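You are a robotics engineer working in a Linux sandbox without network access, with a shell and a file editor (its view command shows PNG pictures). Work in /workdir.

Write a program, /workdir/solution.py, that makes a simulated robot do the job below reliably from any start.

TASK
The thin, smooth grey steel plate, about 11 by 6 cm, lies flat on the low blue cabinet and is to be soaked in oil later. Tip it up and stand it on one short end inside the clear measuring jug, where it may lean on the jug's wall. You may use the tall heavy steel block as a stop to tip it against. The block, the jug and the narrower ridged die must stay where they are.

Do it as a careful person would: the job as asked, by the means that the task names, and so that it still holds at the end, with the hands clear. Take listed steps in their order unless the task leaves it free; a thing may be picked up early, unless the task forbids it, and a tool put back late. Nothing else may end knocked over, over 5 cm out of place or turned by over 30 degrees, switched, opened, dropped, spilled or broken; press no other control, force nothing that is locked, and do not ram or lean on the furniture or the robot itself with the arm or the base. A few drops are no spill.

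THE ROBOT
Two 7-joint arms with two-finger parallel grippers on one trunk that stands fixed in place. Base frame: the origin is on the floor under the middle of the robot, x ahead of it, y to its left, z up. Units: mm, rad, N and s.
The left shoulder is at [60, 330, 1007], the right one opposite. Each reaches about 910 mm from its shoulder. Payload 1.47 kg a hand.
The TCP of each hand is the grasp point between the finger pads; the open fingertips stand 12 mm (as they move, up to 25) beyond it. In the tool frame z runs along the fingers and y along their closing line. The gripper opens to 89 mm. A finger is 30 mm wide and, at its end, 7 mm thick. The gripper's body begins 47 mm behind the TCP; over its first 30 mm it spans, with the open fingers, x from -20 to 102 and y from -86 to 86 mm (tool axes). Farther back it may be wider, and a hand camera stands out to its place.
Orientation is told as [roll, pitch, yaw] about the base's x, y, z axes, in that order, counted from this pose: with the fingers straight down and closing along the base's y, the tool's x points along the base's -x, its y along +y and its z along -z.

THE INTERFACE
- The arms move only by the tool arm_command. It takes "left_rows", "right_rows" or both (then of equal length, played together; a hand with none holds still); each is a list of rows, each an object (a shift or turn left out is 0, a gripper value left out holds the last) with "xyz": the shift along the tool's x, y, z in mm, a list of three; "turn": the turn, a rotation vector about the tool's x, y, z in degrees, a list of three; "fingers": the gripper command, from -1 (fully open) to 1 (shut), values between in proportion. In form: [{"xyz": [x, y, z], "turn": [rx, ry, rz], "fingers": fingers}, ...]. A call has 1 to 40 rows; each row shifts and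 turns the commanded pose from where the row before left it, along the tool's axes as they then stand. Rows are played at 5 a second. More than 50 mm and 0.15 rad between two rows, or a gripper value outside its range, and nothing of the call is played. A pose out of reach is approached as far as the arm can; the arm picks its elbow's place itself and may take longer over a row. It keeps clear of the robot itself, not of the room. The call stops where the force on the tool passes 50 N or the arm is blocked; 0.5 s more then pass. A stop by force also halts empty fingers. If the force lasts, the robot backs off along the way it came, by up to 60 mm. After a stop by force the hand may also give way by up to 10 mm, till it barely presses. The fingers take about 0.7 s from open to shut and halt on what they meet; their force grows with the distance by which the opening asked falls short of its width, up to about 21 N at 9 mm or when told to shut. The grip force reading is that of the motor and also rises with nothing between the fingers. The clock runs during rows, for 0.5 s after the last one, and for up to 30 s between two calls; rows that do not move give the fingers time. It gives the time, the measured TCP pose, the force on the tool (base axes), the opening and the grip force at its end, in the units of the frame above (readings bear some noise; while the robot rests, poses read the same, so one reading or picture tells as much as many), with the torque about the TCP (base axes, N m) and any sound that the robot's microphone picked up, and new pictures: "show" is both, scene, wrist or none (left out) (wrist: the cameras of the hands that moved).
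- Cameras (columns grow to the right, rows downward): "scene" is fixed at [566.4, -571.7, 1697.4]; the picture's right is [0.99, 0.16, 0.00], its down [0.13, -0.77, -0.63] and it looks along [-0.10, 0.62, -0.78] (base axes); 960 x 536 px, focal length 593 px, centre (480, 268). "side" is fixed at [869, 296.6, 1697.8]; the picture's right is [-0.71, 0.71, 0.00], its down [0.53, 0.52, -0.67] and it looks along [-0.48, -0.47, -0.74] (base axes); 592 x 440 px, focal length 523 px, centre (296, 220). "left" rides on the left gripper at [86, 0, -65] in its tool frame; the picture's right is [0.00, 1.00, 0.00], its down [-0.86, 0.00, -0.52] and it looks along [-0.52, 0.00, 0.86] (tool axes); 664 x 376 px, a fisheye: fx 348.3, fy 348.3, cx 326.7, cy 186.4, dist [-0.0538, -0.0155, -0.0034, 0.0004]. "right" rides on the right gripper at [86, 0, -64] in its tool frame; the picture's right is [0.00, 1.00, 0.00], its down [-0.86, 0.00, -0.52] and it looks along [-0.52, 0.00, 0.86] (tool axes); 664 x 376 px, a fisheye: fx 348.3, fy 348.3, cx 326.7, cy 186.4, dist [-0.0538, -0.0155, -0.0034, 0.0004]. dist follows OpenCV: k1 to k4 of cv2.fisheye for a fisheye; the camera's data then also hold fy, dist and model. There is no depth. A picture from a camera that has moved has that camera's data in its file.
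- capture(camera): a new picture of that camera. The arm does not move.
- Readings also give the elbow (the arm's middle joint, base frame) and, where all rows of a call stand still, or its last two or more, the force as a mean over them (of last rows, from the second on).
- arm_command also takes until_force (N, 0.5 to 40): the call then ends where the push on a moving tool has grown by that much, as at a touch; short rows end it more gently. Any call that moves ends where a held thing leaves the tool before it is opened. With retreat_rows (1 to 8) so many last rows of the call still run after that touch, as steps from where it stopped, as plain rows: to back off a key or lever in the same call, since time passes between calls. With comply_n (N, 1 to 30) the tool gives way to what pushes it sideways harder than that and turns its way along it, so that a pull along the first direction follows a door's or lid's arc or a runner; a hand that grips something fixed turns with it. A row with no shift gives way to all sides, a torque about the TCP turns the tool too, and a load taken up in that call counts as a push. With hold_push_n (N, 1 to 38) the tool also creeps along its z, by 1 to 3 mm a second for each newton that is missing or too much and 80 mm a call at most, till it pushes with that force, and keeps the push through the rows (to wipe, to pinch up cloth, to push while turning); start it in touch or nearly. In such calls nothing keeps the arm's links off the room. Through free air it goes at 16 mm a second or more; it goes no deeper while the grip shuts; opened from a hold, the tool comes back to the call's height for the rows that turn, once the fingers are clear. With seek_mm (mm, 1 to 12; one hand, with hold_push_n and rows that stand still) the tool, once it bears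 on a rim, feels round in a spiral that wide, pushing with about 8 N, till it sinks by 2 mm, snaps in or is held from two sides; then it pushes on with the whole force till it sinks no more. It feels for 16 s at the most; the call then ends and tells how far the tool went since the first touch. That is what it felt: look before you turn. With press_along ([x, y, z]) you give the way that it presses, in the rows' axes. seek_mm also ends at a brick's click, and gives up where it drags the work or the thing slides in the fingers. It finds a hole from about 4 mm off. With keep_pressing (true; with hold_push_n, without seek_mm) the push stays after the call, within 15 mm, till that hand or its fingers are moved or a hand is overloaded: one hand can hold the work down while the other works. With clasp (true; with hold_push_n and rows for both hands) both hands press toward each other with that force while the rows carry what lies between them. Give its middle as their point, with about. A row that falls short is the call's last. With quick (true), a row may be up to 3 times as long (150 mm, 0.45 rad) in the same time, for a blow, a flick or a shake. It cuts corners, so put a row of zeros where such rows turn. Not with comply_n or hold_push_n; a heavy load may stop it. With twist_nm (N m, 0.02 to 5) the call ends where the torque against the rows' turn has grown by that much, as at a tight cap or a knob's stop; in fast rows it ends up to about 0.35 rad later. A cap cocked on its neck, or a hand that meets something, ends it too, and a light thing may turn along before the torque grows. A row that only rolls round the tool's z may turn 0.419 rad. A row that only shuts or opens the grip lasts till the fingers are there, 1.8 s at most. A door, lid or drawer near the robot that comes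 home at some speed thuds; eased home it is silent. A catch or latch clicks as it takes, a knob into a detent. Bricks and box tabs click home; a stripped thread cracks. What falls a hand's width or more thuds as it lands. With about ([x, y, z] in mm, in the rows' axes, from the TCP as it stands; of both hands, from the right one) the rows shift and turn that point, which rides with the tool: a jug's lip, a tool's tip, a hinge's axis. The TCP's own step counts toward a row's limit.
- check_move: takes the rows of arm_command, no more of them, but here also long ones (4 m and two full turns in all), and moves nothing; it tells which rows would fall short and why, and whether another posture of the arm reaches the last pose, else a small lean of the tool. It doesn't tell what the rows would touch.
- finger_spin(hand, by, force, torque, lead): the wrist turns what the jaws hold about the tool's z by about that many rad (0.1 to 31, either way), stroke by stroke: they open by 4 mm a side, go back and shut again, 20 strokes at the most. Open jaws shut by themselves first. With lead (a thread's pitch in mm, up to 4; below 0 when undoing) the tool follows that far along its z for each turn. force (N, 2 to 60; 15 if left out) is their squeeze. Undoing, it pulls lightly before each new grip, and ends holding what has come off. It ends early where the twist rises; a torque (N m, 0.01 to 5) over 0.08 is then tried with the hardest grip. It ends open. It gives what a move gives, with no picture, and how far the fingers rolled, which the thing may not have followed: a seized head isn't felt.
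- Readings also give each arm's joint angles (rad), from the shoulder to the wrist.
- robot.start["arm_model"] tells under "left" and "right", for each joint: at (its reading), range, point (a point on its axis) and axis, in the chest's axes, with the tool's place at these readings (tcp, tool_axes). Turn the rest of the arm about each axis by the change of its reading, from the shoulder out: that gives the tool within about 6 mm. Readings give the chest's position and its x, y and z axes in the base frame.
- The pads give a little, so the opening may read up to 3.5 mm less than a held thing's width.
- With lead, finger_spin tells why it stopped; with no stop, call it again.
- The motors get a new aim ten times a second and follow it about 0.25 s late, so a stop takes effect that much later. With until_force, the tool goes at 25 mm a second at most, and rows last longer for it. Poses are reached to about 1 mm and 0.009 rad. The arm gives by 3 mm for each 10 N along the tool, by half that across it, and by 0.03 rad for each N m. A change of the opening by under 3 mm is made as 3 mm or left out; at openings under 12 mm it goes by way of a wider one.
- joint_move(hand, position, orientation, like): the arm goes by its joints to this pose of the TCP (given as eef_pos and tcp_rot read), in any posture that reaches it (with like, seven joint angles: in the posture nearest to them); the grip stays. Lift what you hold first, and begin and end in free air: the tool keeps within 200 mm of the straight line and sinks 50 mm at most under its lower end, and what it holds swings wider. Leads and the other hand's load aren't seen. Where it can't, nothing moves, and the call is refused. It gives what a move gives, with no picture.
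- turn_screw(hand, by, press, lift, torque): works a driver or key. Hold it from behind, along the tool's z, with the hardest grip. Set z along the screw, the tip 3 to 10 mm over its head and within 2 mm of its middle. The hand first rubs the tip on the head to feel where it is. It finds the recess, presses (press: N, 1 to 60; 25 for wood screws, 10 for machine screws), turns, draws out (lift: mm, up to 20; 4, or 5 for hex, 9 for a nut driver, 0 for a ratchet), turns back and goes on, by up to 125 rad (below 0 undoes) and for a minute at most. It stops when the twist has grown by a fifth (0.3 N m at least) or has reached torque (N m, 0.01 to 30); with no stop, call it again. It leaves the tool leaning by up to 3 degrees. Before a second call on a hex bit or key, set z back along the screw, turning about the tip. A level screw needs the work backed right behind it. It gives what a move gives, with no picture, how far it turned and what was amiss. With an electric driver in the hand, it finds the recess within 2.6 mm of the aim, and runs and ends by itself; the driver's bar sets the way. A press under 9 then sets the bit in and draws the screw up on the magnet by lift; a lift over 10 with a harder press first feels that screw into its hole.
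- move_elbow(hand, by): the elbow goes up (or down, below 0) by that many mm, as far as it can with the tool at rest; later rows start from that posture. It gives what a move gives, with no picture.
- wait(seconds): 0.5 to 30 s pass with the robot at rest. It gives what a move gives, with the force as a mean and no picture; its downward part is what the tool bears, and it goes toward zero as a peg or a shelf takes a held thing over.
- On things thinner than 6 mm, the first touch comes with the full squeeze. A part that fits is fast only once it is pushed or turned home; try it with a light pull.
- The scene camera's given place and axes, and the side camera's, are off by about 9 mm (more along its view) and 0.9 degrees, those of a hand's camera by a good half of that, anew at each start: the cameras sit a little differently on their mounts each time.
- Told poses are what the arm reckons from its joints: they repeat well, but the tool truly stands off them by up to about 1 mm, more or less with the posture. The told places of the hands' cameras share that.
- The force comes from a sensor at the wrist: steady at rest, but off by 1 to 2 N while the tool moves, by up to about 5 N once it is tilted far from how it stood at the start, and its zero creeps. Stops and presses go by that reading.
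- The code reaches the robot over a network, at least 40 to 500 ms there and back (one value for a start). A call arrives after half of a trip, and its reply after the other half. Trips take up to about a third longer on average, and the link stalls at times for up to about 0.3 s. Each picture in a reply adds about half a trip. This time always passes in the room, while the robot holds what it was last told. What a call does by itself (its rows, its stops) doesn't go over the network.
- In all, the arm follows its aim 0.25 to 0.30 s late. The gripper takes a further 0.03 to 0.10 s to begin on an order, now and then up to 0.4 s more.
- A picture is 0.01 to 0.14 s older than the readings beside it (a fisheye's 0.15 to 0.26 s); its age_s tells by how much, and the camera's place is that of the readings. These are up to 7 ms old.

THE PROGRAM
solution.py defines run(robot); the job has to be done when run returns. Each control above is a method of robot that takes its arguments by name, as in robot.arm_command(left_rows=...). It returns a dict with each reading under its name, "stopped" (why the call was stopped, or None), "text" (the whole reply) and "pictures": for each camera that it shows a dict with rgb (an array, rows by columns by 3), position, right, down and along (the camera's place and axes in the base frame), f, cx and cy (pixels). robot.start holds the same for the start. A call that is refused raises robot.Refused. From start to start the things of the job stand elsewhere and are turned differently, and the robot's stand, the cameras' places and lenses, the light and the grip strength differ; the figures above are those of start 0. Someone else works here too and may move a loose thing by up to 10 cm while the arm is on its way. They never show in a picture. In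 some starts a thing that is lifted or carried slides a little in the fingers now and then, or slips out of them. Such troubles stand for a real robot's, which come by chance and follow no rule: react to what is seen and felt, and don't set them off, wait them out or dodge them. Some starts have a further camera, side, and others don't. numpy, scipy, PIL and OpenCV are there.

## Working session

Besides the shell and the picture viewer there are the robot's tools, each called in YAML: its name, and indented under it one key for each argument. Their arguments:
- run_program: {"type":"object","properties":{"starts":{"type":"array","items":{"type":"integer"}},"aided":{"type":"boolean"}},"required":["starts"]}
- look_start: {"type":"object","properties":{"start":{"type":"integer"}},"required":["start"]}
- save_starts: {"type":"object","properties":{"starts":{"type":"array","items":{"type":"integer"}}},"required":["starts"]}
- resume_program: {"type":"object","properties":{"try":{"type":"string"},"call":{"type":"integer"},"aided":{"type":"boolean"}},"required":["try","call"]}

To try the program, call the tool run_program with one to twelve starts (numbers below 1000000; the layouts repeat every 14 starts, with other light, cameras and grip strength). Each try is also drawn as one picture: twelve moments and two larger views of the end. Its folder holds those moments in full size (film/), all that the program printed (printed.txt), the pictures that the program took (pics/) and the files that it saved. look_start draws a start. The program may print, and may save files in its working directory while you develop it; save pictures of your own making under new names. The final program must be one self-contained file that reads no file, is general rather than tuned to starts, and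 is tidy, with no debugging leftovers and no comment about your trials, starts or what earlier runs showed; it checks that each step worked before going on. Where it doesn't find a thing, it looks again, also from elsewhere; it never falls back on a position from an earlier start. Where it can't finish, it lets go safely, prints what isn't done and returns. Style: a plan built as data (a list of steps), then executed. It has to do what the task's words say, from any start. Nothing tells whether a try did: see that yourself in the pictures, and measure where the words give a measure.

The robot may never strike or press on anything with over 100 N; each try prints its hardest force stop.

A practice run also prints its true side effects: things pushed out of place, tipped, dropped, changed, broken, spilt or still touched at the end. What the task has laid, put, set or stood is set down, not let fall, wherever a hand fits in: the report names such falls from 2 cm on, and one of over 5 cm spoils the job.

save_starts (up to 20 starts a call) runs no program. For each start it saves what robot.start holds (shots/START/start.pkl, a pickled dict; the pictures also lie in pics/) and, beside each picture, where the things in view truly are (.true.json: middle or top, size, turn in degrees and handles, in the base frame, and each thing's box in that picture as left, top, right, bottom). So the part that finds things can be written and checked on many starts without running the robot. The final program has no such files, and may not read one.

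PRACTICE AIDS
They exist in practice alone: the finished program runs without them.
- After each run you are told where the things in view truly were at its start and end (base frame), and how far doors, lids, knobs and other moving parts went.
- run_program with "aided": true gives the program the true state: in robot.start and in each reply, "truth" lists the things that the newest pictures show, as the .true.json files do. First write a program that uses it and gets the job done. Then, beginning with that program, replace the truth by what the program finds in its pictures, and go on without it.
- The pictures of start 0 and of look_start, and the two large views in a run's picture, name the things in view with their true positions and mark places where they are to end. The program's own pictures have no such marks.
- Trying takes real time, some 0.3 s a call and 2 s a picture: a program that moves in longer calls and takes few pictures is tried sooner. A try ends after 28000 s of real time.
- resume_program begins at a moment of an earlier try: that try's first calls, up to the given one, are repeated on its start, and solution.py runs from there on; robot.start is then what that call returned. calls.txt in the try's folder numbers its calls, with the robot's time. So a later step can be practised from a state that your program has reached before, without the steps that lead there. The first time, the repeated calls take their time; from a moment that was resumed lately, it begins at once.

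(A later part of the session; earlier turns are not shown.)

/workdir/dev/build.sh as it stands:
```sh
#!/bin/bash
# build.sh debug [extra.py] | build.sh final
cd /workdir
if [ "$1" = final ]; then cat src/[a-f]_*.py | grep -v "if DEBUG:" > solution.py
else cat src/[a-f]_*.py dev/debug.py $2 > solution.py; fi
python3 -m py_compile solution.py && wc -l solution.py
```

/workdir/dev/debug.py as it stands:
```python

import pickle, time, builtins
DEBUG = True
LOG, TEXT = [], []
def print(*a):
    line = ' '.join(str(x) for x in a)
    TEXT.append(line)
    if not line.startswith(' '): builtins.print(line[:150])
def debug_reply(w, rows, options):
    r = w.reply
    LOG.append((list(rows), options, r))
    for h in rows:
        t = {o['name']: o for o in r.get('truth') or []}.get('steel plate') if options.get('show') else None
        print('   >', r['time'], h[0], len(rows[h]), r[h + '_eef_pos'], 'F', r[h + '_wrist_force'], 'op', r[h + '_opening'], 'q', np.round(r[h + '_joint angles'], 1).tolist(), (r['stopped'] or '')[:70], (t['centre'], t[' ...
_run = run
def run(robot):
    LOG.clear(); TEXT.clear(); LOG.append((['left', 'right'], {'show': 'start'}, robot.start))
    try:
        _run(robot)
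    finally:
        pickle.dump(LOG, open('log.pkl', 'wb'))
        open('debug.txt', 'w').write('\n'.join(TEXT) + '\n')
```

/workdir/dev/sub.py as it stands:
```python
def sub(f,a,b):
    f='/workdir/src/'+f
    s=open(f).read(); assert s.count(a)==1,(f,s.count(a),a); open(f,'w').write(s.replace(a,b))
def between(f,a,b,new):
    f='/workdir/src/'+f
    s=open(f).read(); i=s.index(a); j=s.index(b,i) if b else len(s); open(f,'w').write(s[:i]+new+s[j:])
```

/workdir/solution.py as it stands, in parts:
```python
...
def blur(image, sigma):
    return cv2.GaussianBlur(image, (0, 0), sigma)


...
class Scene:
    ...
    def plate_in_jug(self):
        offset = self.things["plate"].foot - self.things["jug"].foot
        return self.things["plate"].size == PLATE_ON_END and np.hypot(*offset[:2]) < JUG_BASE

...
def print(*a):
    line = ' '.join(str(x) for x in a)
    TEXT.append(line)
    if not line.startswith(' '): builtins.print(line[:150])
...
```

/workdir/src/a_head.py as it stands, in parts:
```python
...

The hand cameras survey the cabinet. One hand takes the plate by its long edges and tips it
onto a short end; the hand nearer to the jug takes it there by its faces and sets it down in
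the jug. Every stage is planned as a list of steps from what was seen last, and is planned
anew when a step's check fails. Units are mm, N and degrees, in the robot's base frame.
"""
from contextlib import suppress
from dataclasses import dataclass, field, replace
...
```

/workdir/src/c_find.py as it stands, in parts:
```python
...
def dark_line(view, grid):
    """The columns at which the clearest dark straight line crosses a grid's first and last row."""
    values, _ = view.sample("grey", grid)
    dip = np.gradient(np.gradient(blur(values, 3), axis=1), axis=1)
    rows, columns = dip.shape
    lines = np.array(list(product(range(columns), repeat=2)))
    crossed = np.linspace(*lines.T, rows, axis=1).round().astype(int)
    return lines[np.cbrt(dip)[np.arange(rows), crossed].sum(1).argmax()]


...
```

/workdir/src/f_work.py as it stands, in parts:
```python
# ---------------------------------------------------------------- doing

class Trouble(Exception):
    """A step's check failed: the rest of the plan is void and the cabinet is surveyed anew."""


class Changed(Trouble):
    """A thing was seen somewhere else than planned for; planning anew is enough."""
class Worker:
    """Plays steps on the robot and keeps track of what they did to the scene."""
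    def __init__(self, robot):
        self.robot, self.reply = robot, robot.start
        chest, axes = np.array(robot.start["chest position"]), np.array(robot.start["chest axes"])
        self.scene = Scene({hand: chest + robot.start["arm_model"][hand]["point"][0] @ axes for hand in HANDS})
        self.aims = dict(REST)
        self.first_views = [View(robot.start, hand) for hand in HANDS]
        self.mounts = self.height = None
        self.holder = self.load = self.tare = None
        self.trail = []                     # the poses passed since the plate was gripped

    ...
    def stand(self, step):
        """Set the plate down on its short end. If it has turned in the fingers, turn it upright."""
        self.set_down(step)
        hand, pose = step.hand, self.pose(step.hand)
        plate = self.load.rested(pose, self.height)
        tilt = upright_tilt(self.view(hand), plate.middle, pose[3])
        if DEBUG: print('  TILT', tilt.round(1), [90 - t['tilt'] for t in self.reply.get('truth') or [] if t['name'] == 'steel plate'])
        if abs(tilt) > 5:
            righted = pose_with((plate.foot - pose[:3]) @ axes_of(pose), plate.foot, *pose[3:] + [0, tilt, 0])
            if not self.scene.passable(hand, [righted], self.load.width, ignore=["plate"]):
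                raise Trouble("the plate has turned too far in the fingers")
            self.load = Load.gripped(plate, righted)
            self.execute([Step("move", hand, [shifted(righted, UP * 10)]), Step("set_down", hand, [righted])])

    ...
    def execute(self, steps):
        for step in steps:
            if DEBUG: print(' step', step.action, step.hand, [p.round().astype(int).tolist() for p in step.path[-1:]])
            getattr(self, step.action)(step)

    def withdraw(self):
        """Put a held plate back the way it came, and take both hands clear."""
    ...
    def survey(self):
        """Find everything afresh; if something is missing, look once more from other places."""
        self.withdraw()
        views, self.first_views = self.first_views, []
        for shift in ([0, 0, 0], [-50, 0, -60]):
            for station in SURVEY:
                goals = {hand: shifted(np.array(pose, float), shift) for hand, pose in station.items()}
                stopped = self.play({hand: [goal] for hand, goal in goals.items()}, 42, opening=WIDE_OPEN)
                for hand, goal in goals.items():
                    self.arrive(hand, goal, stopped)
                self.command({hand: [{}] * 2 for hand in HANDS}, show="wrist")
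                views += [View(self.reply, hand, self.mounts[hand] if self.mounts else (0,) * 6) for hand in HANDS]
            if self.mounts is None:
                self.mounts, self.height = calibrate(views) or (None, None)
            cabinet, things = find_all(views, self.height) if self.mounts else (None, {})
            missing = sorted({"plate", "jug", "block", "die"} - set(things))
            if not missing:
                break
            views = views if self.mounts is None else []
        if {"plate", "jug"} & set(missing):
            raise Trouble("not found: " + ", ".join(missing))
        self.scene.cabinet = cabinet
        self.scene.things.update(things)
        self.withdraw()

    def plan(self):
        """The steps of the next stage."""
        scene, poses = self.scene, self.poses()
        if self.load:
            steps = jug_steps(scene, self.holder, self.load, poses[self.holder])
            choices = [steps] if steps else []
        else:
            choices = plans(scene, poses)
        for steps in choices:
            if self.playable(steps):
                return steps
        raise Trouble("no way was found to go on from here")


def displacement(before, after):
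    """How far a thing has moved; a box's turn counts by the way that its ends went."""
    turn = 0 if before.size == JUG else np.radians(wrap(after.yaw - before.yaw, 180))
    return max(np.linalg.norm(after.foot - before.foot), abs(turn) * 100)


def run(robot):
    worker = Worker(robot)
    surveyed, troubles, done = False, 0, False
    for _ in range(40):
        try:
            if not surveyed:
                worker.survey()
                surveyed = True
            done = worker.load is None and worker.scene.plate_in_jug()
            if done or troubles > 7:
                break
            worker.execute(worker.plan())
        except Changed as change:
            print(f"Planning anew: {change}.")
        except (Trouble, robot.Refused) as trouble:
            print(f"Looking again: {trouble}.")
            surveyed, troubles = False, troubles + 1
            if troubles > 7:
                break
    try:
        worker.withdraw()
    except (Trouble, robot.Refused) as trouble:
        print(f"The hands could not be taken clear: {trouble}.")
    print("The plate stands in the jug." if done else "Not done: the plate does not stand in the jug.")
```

```bash
cd /workdir && cat > /tmp/e.py <<'E'
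exec(open('/workdir/dev/sub.py').read())
sub('c_find.py','blur(values, 3), axis=1)','blur(values, 1.5), axis=1)')
sub('c_find.py','np.cbrt(dip)[','dip[')
sub('f_work.py','if abs(tilt) > 5:','if abs(tilt) > SAFE_TILT:')
sub('f_work.py','''# ---------------------------------------------------------------- doing

''','''# ---------------------------------------------------------------- doing

SAFE_TILT = 4.5         # the standing plate would topple from about 7 degrees on
MOST_STAGES, MOST_TROUBLES = 40, 7


''')
sub('f_work.py','''        self.holder = self.load = self.tare = None
''','''        self.surveyed = False
        self.holder = self.load = self.tare = None
''')
sub('f_work.py','''        self.scene.things.update(things)
        self.withdraw()
''','''        self.scene.things.update(things)
        self.withdraw()
        self.surveyed = True
''')
sub('f_work.py','''        raise Trouble("no way was found to go on from here")
''','''        raise Trouble("no way was found to go on from here")

    def advance(self):
        """Plan the next stage and do it. Tells instead when the plate has been seen in the jug."""
        if not self.surveyed:
            self.survey()
        if self.load is None and self.scene.plate_in_jug():
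            return True
        self.execute(self.plan())
        return False
''')
between('f_work.py','def run(robot):',None,'''def run(robot):
    worker, troubles, done = Worker(robot), 0, False
    for _ in range(MOST_STAGES):
        try:
            done = worker.advance()
        except Changed as change:
            print(f"Planning anew: {change}.")
        except (Trouble, robot.Refused) as trouble:
            print(f"Looking again: {trouble}.")
            worker.surveyed, troubles = False, troubles + 1
        if done or troubles > MOST_TROUBLES:
            break
    for _ in range(3):
        try:
            worker.withdraw()
            break
        except (Trouble, robot.Refused) as trouble:
            print(f"The hands are not clear yet: {trouble}.")
    print("The plate stands in the jug." if done else "Not done: the plate was not seen to stand in the jug.")
''')
between('a_head.py','The hand cameras survey','"""\nfrom','''The hand cameras survey the cabinet. One hand takes the plate by its long edges and tips it
onto a short end; a plate that lies too cramped for that is first slid or lifted into the open.
Then a hand takes the standing plate by its faces and sets it down in the jug. Every stage is
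planned as a list of steps from what was seen last, and is planned anew when a step's check
fails. Units are mm, N and degrees, in the robot's base frame.
''')
E
python3 /tmp/e.py; dev/build.sh final; awk 'length>110{print FILENAME":"FNR": "length}' solution.py; python3 -m pyflakes solution.py 2>&1 | head; python3 - <<'E'
import re,ast
s=open('/workdir/solution.py').read(); t=ast.parse(s)
names=set()
for n in ast.walk(t):
    if isinstance(n,(ast.FunctionDef,ast.ClassDef)): names.add(n.name)
    if isinstance(n,ast.Name) and isinstance(n.ctx,ast.Store): names.add(n.id)
    if isinstance(n,ast.Attribute) and isinstance(n.ctx,ast.Store): names.add(n.attr)
    if isinstance(n,ast.alias): names.add(n.asname or n.name)
print([n for n in names if len(re.findall(r'\b'+n+r'\b',s))<2])
E
awk 'length>110{print}' solution.py
```

```text
1221 solution.py
solution.py:885: 112
solution.py:930: 111
solution.py:961: 111
solution.py:971: 116
solution.py:1017: 114
solution.py:1064: 113
solution.py:1145: 114
solution.py:1159: 115
python3.13: No module named pyflakes
['run']
            Step("set_down", hand, [floor]) if short < 1 else Step("lower", hand, [shifted(floor, UP * short)]),
        self.scene = Scene({hand: chest + robot.start["arm_model"][hand]["point"][0] @ axes for hand in HANDS})
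        self.reply = self.robot.arm_command(**{hand + "_rows": part for hand, part in rows.items()}, **options)
                rows = {hand: [{**row, "fingers": 1 - opening / 44} for row in part] for hand, part in rows.items()}
            self.arrive(step.hand, step.path[-1], self.play({step.hand: step.path}, stride, opening=step.opening))
                changes.append(f"the {name} is {displacement(thing, seen):.0f} mm from where it was taken to be")
                          Step("let_go", hand, opening=min(self.load.width + 30, WIDE_OPEN), height=self.height)])
                views += [View(self.reply, hand, self.mounts[hand] if self.mounts else (0,) * 6) for hand in HANDS]
```

```bash
cd /workdir && wc -l solution.py src/*.py && awk 'length>110 {print FILENAME": "FNR": "length}' solution.py src/*.py && cat dev/build.sh
```

```text
  1221 solution.py
   114 src/a_head.py
   138 src/b_views.py
   191 src/c_find.py
   195 src/d_model.py
   274 src/e_plan.py
   317 src/f_work.py
  2450 total
solution.py: 885: 112
solution.py: 930: 111
solution.py: 961: 111
solution.py: 971: 116
solution.py: 1017: 114
solution.py: 1064: 113
solution.py: 1145: 114
solution.py: 1159: 115
src/b_views.py: 135: 132
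src/c_find.py: 133: 124
src/c_find.py: 142: 152
src/e_plan.py: 250: 112
src/f_work.py: 21: 111
src/f_work.py: 52: 111
src/f_work.py: 63: 116
src/f_work.py: 110: 114
src/f_work.py: 158: 113
src/f_work.py: 197: 135
src/f_work.py: 231: 118
src/f_work.py: 241: 114
src/f_work.py: 255: 115
#!/bin/bash
# build.sh debug [extra.py] | build.sh final
cd /workdir
if [ "$1" = final ]; then cat src/[a-f]_*.py | grep -v "if DEBUG:" > solution.py
else cat src/[a-f]_*.py dev/debug.py $2 > solution.py; fi
python3 -m py_compile solution.py && wc -l solution.py
```

```bash
cd /workdir && sed -n 1,420p solution.py
```

```text
"""Tip the steel plate up and stand it on a short end in the measuring jug.

The hand cameras survey the cabinet. One hand takes the plate by its long edges and tips it
onto a short end; a plate that lies too cramped for that is first slid or lifted into the open.
Then a hand takes the standing plate by its faces and sets it down in the jug. Every stage is
planned as a list of steps from what was seen last, and is planned anew when a step's check
fails. Units are mm, N and degrees, in the robot's base frame.
"""
from contextlib import suppress
from dataclasses import dataclass, field, replace
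from functools import cache
from itertools import combinations, islice, product

import cv2
import numpy as np
from scipy.ndimage import map_coordinates
from scipy.optimize import least_squares, minimize
from scipy.spatial.transform import Rotation

HANDS = ("left", "right")
UP = np.array([0.0, 0.0, 1.0])
FINGERS_DOWN = np.diag([-1.0, 1.0, -1.0])       # the tool's axes where roll, pitch and yaw are zero

# Sizes of the things: length, width, height.
CABINET = (624, 580, 14)        # the top and the lip round it
PLATE = (110, 60, 14)
PLATE_ON_EDGE = (110, 14, 60)
PLATE_ON_END = (60, 14, 110)
DIE = (100, 40, 22)
BLOCK = (80, 60, 120)
BIN = (136, 266, 75)
JUG = (120, 120, 145)
PLATE_WEIGHT = 7.3
JUG_FLOOR = 4                   # thickness
JUG_BASE, JUG_RIM, JUG_SPOUT, JUG_HANDLE = 50, 58.5, 71, 101      # radii

# The room in front of the robot that is searched for the cabinet's top.
SEARCH_MIDDLE, SEARCH_HALF, SEARCH_HEIGHTS = (730, 50), 440, (740, 941)


# ---------------------------------------------------------------- geometry

def about(axis, degrees):
    return Rotation.from_euler(axis, degrees, degrees=True).as_matrix()


def wrap(angle, period=360):
    return (angle + period / 2) % period - period / 2


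def toward(heading):
    return np.array([np.cos(np.radians(heading)), np.sin(np.radians(heading)), 0.0])


def bearing(vector):
    return float(np.degrees(np.arctan2(vector[1], vector[0])))


def tool_pose(reply, hand):
    """The measured TCP and the tool's axes (as columns)."""
    turn = Rotation.from_euler("xyz", reply[hand + "_tcp_rot"]).as_matrix()
    return np.array(reply[hand + "_eef_pos"], float), turn @ FINGERS_DOWN


def roll_pitch_yaw(axes):
    return Rotation.from_matrix(axes @ FINGERS_DOWN).as_euler("xyz").tolist()


def fingertip(opening):
    """How far the fingertips stand beyond the TCP: they swing forward as they shut."""
    return np.sqrt(55.0 ** 2 - (opening / 2 - 9) ** 2) - 30


def finger_boxes(opening):
    """Pads, backs and knuckles of both fingers as (low, high) corners in the tool frame."""
    gap, tip = opening / 2, fingertip(opening)
    one = [((-15, gap, tip - 45), (15, gap + 8, tip)),
           ((-10, gap, tip - 48), (10, gap + 17, tip - 18)),
           ((-10, gap, tip - 70), (10, gap + 34, tip - 48)),
           ((-8, gap, -80), (8, min(gap + 53, 87), -45))]
    return one + [((a[0], -b[1], a[2]), (b[0], -a[1], b[2])) for a, b in one]


def corners(low, high):
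    return np.array(list(product(*zip(low, high))), float)


@dataclass(frozen=True)
class Thing:
    """Something that stands level: the middle of its foot, its turn and its size."""
    foot: np.ndarray
    yaw: float
    size: tuple
    score: float = 1.0

    @property
    def middle(self):
        return self.foot + UP * self.size[2] / 2

    @property
    def top(self):
        return self.foot + UP * self.size[2]

    def distance(self, points):
        """Distance of points from the thing's box, below zero inside it."""
        out = np.abs((points - self.middle) @ about("z", self.yaw)) - np.array(self.size) / 2
        return np.linalg.norm(np.maximum(out, 0), axis=-1) + np.minimum(out.max(-1), 0)

    def inset(self, points):
        """How far inside the thing's footprint points lie, seen from above."""
        local = ((points - self.foot) @ about("z", self.yaw))[..., :2]
        return (np.array(self.size[:2]) / 2 - np.abs(local)).min(-1)


# ---------------------------------------------------------------- pictures

class View:
    """One fisheye picture of a hand camera, with the fingers masked out."""

    def __init__(self, reply, hand, mount=(0,) * 6):
        picture = reply["pictures"][hand]
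        self.hand = hand
        self.focal = np.array([picture["f"], picture["fy"]], float)
        self.centre = np.array([picture["cx"], picture["cy"]], float)
        self.dist = np.array(picture["dist"], float)
        self.told_place = np.array(picture["position"], float)
        self.told_axes = np.array([picture[k] for k in ("right", "down", "along")], float).T
        self.correct(mount)
        rgb = picture["rgb"].astype(np.float32)
        self.grey = np.log(blur(rgb.mean(2), 0.6) + 12)
        self.red = np.log(blur(rgb[..., 0], 0.6) + 12)
        self.paint = np.log(np.maximum(blur(rgb[..., 2] - rgb[..., 0], 0.6), 0) + 30)
        self.blue = np.log(blur(rgb[..., 2], 0.6) + 12) - self.red
        self.steel = 0.7 * self.red - 0.45 * self.blue
        self.clear = np.zeros(rgb.shape[:2], np.float32)
        cv2.circle(self.clear, tuple(self.centre.astype(int)), int(0.93 * self.focal[0]), 1, -1)
        tcp, axes = tool_pose(reply, hand)
        for low, high in finger_boxes(reply[hand + "_opening"]):
            self.hide(tcp + corners(np.subtract(low, 3), np.add(high, 3)) @ axes.T)

    def correct(self, mount):
        """Apply the camera's mounting error: a shift and a turn in its own axes."""
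        self.place = self.told_place + self.told_axes @ mount[:3]
        self.axes = self.told_axes @ Rotation.from_rotvec(mount[3:], degrees=True).as_matrix()

    def hide(self, points):
        cv2.fillConvexPoly(self.clear, cv2.convexHull(self.pixels(points).astype(np.int32)), 0)

    def pixels(self, points):
        local = (points - self.place) @ self.axes
        radius = np.hypot(local[..., 0], local[..., 1]) + 1e-9
        angle = np.minimum(np.arctan2(radius, local[..., 2]), 1.5)
        angle = angle * np.polyval([*self.dist[::-1], 1], angle ** 2)
        return self.centre + self.focal * local[..., :2] * (angle / radius)[..., None]

    def sample(self, channel, points):
        """A channel's values at a grid of points, and where they are in plain sight."""
        pixels = self.pixels(points).astype(np.float32)
        values = cv2.remap(getattr(self, channel), pixels, None, cv2.INTER_LINEAR,
                           borderMode=cv2.BORDER_REPLICATE)
        return values, cv2.remap(self.clear, pixels, None, cv2.INTER_LINEAR) > 0.99


def level_grid(middle, half, step):
    """Points of a level square; x grows with the first index and y with the second."""
    ticks = np.arange(-(half // step), half // step + 1) * step
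    return middle + np.stack(np.meshgrid(ticks, ticks, [0], indexing="ij"), -1)[:, :, 0]


def blur(image, sigma):
    return cv2.GaussianBlur(image, (0, 0), sigma)


def shrink(mask, by):
    return cv2.erode(mask.astype(np.uint8), np.ones((2 * by + 1,) * 2, np.uint8)) > 0


# ---------------------------------------------------------------- calibration

def paint_pattern(view, grid):
    """The stains on blue paint as they would lie on this grid, and where they are seen."""
    red, seen = view.sample("red", grid)
    blue, _ = view.sample("blue", grid)
    return blur(red, 0.8) - blur(red, 5), seen & (blur(blue, 5) > 0.3)


def rough_top_height(views):
    """The height at which the views agree best on the cabinet's stains."""
    def agreement(height):
        grid = level_grid(np.array([*SEARCH_MIDDLE, height]), SEARCH_HALF, 6)
        maps = [np.clip(pattern, -0.15, 0.15) * seen
                for pattern, seen in (paint_pattern(view, grid) for view in views)]
        return sum((a * b).sum() for a, b in combinations(maps, 2))
    return max(np.arange(*SEARCH_HEIGHTS, 8.0), key=agreement)


def stain_matches(first, second, grid, patch=12, search=9):
    """Pairs of grid points at which two rectified views show the same stains."""
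    (a, a_seen), (b, b_seen) = first, second
    usable = shrink(a_seen, patch) & shrink(b_seen, patch)
    reach, step = patch + search, grid[1, 0, 0] - grid[0, 0, 0]
    for i, j in product(range(reach, len(a) - reach, patch), repeat=2):
        if not usable[i, j]:
            continue
        fit = cv2.matchTemplate(b[i - reach:i + reach + 1, j - reach:j + reach + 1],
                                a[i - patch:i + patch + 1, j - patch:j + patch + 1],
                                cv2.TM_CCOEFF_NORMED)
        u, v = np.unravel_index(fit.argmax(), fit.shape)
        if fit[u, v] > 0.75 and 0 < u < 2 * search and 0 < v < 2 * search:
            shift = [u + peak_offset(fit[u - 1:u + 2, v]), v + peak_offset(fit[u, v - 1:v + 2])]
            yield grid[i, j], grid[i, j] + np.append(np.subtract(shift, search), 0) * step


def peak_offset(three):
    left, top, right = three
    return 0.5 * (right - left) / max(2 * top - left - right, 1e-9)


def calibrate(views):
    """Each camera's mounting error and the top's height, from stains seen in several views."""
    def apply(guess):
        mounts = dict(zip(HANDS, guess[:12].reshape(2, 6)))
        for view in views:
            view.correct(mounts[view.hand])
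        return mounts

    def on_top(view, rays, height):
        rays = rays @ view.axes.T
        return (view.place + rays * (height - view.place[2]) / rays[:, 2:])[:, :2]

    def misfit(guess):
        apply(guess)
        gaps = [on_top(a, p, guess[12]) - on_top(b, q, guess[12]) for a, p, b, q in pairs]
        return np.append(np.concatenate(gaps), guess[:12] / np.tile([4] * 3 + [0.4] * 3, 2))

    guess = np.append(np.zeros(12), rough_top_height(views))
    for step in (3.0, 2.0):
        grid = level_grid(np.array([*SEARCH_MIDDLE, guess[12]]), SEARCH_HALF, step)
        pairs = []
        for (a, first), (b, second) in combinations([(v, paint_pattern(v, grid)) for v in views], 2):
            found = np.array(list(stain_matches(first, second, grid)))
            if len(found):
                pairs.append((a, (found[:, 0] - a.place) @ a.axes, b, (found[:, 1] - b.place) @ b.axes))
        if sum(len(pair[1]) for pair in pairs) < 100:
            return None
        for loss in ("soft_l1", "cauchy"):
            guess = least_squares(misfit, guess, loss=loss, x_scale="jac").x
        mounts = apply(guess)
    return mounts, guess[12]


# ---------------------------------------------------------------- finding things

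@dataclass(frozen=True)
class Outline:
    """The upper outline of a thing. Points and normals are complex, one row for each side."""
    size: tuple
    points: np.ndarray
    normals: np.ndarray
    channel: str
    kind: str               # "step": lighter inside; "edge": either way; "line": a thin light line
    period: float           # the turn after which it looks the same
    step: float             # the grain of the coarse search
    least: float            # the lowest score that counts as seen

    def placed(self, yaw):
        turn = np.exp(1j * np.radians(yaw))
        return self.points * turn, (self.normals * turn) ** (1 if self.kind == "step" else 2)


def box_outline(size, channel, step, least, kind="step", sides=4):
    """With sides=1 the rectangle is scored as a whole, so that one side may be hidden."""
    outward = np.repeat([1, 1j, -1, -1j], 14).reshape(sides, -1)
    square = outward * (1 + 1j * np.tile(np.linspace(-0.9, 0.9, 14), 4).reshape(sides, -1))
    points = square.real * size[0] / 2 + 1j * square.imag * size[1] / 2
    return Outline(size, points, -outward, channel, kind, 180, step, least)


def rim_outline():
    """The jug's rim; the handle is at yaw 0 and the spout opposite."""
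    angles = np.arange(0, 360, 4.0)
    radii = JUG_RIM + (JUG_SPOUT - JUG_RIM) * np.exp(-((angles - 180) / 17.5) ** 2)
    points = radii * np.exp(1j * np.radians(angles))
    normals = 1j * (np.roll(points, 1) - np.roll(points, -1))
    return Outline(JUG, points[None], (normals / np.abs(normals))[None], "red", "line", 360, 1.5, 0.4)


OUTLINES = {outline.size: outline for outline in (
    box_outline(CABINET, "paint", 5, 0.3, sides=1),
    box_outline(BIN, "paint", 3, 0.5, sides=1),
    box_outline(BLOCK, "steel", 2, 0.55, kind="edge"),
    box_outline(DIE, "steel", 2, 0.5),
    box_outline(PLATE, "steel", 2, 0.55),
    box_outline(PLATE_ON_EDGE, "steel", 2, 0.65),
    box_outline(PLATE_ON_END, "steel", 2, 0.7),
    rim_outline())}
SURE = 0.6      # the score that confirms a thing in a single picture
FAINT = 0.35    # the score that is enough, over several pictures, for the plate in the pale jug


def line_field(views, outline, grid):
    """Strength and direction of the outline's kind of line on a level grid, over all views."""
    step = grid[1, 0, 0] - grid[0, 0, 0]
    sigma = max(1.0, (0.7 if outline.kind == "edge" else 1.3) / step)
    total, weights = 0, 0
    for view in views:
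        values, seen = view.sample(outline.channel, grid)
        dx, dy = np.gradient(blur(values, sigma) * sigma)
        if outline.kind == "step":
            lines, usual = dx + 1j * dy, 0.05
        elif outline.kind == "edge":
            lines, usual = blur(dx * dx - dy * dy, sigma) + 2j * blur(dx * dy, sigma), 0.02 ** 2
        else:
            (dxx, dxy), (_, dyy) = np.gradient(dx), np.gradient(dy)
            lines, usual = (dyy - dxx - 2j * dxy) * sigma, 0.02
        ray = view.place - grid
        weight = shrink(seen, 1) * np.maximum(ray[..., 2], 0) / (ray ** 2).sum(-1)
        total, weights = total + weight * lines / np.hypot(np.abs(lines), usual), weights + weight
    return (total / np.maximum(weights, 1e-9)).astype(np.complex64), weights > 0


def side_score(sides):
    """An outline is only as good as its weakest side allows."""
    return (np.mean(sides, 0) + np.min(sides, 0)) / 2


def search(views, outline, middle, half, allowed):
    """The best place and turn of an outline on a coarse grid."""
    step, radius = outline.step, np.abs(outline.points).max()
    edge = int(radius / step) + 1
    grid = level_grid(middle, (half // step + edge) * step, step)
    lines, _ = line_field(views, outline, grid)
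    real, imag = np.ascontiguousarray(lines.real), np.ascontiguousarray(lines.imag)
    inner = grid[edge:-edge, edge:-edge]
    count, barred = len(inner), 9 * ~allowed(inner)
    best = (-np.inf, None, None)
    turn = np.degrees(1.5 * step / radius) if outline.size != JUG else 12
    for yaw in np.arange(0, outline.period, turn):
        sides = np.zeros((len(outline.points), count, count), np.float32)
        for side, points, normals in zip(sides, *outline.placed(yaw)):
            for point, normal in zip(points / step, normals / len(points)):
                i, j = edge + round(point.real), edge + round(point.imag)
                cv2.scaleAdd(real[i:i + count, j:j + count], normal.real, side, side)
                cv2.scaleAdd(imag[i:i + count, j:j + count], normal.imag, side, side)
        scores = side_score(sides) - barred
        at = np.unravel_index(scores.argmax(), scores.shape)
        if scores[at] > best[0]:
            best = (scores[at], inner[at], yaw)
    return best[1:]


def polish(views, thing, **changes):
    """Refine a thing's place and turn, and score it by the parts of its outline in sight."""
    outline = replace(OUTLINES[thing.size], **changes)
    step, radius = outline.step / 3, np.abs(outline.points).max()
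    grid = level_grid(thing.top, radius + 5 * outline.step, step)
    lines, seen = line_field(views, outline, grid)

    def sides(guess):
        points, normals = outline.placed(thing.yaw + np.degrees(guess[2] / radius))
        points = (points + complex(*guess[:2])) / step
        at = np.array([points.real, points.imag]) + len(grid) // 2
        fit = (map_coordinates(lines, at, order=1) * normals.conj()).real.mean(1)
        return fit, map_coordinates(seen, at, order=0).mean(1)

    simplex = np.vstack([np.zeros(3), np.eye(3) * outline.step])
    guess = minimize(lambda g: -sides(g)[0].sum(), simplex[0], method="Nelder-Mead",
                     options=dict(initial_simplex=simplex, xatol=0.05)).x
    fit, share = sides(guess)
    in_sight = share > 0.3
    enough = in_sight.mean() > 0.7 and share.mean() > 0.4
    return Thing(thing.foot + [*guess[:2], 0], thing.yaw + np.degrees(guess[2] / radius), thing.size,
                 float(side_score(fit[in_sight] / share[in_sight])) if enough else 0.0)


def anywhere(points):
    return np.ones(points.shape[:-1], bool)


def find(views, size, around, half, allowed=anywhere, least=None):
    """The thing of this size that stands within a square round a point, or None."""
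    top, yaw = search(views, OUTLINES[size], around + UP * size[2], half, allowed)
    thing = polish(views, Thing(top - UP * size[2], yaw, size))
    return thing if thing.score >= (least or OUTLINES[size].least) else None


def find_again(view, thing, least=SURE):
    """A known thing in a single picture: where it was, or else up to 13 cm away; or None."""
    again = polish([view], thing)
    if again.score < SURE and thing.size != JUG:
        again = polish([view], thing, kind="edge")
    if again.score < SURE:
        again = find([view], thing.size, thing.foot, 130)
    return again if again and again.score >= least else None


def dark_line(view, grid):
    """The columns at which the clearest dark straight line crosses a grid's first and last row."""
    values, _ = view.sample("grey", grid)
    dip = np.gradient(np.gradient(blur(values, 1.5), axis=1), axis=1)
    rows, columns = dip.shape
    lines = np.array(list(product(range(columns), repeat=2)))
    crossed = np.linspace(*lines.T, rows, axis=1).round().astype(int)
    return lines[dip[np.arange(rows), crossed].sum(1).argmax()]


def upright_tilt(view, middle, heading):
    """How far the top of the nearly upright plate leans away from a camera that faces it.

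    The face looks narrower where it is farther off, which gives two points on its middle line.
    """
    ahead, offsets = toward(heading), np.arange(24, 36, 0.125)
    spine = np.linspace(middle - UP * 12, middle - UP * 50, 60) - ahead * PLATE[2] / 2
    widths = sum(offsets[dark_line(view, spine[:, None] + offsets[:, None] * toward(heading + side))]
                 for side in (90, -90))
    upper, lower = (spine[[0, -1]] - view.place) * (PLATE[1] / widths)[:, None]
    return np.degrees(np.arctan2((upper - lower) @ ahead, (upper - lower) @ UP))


def find_all(views, height):
```

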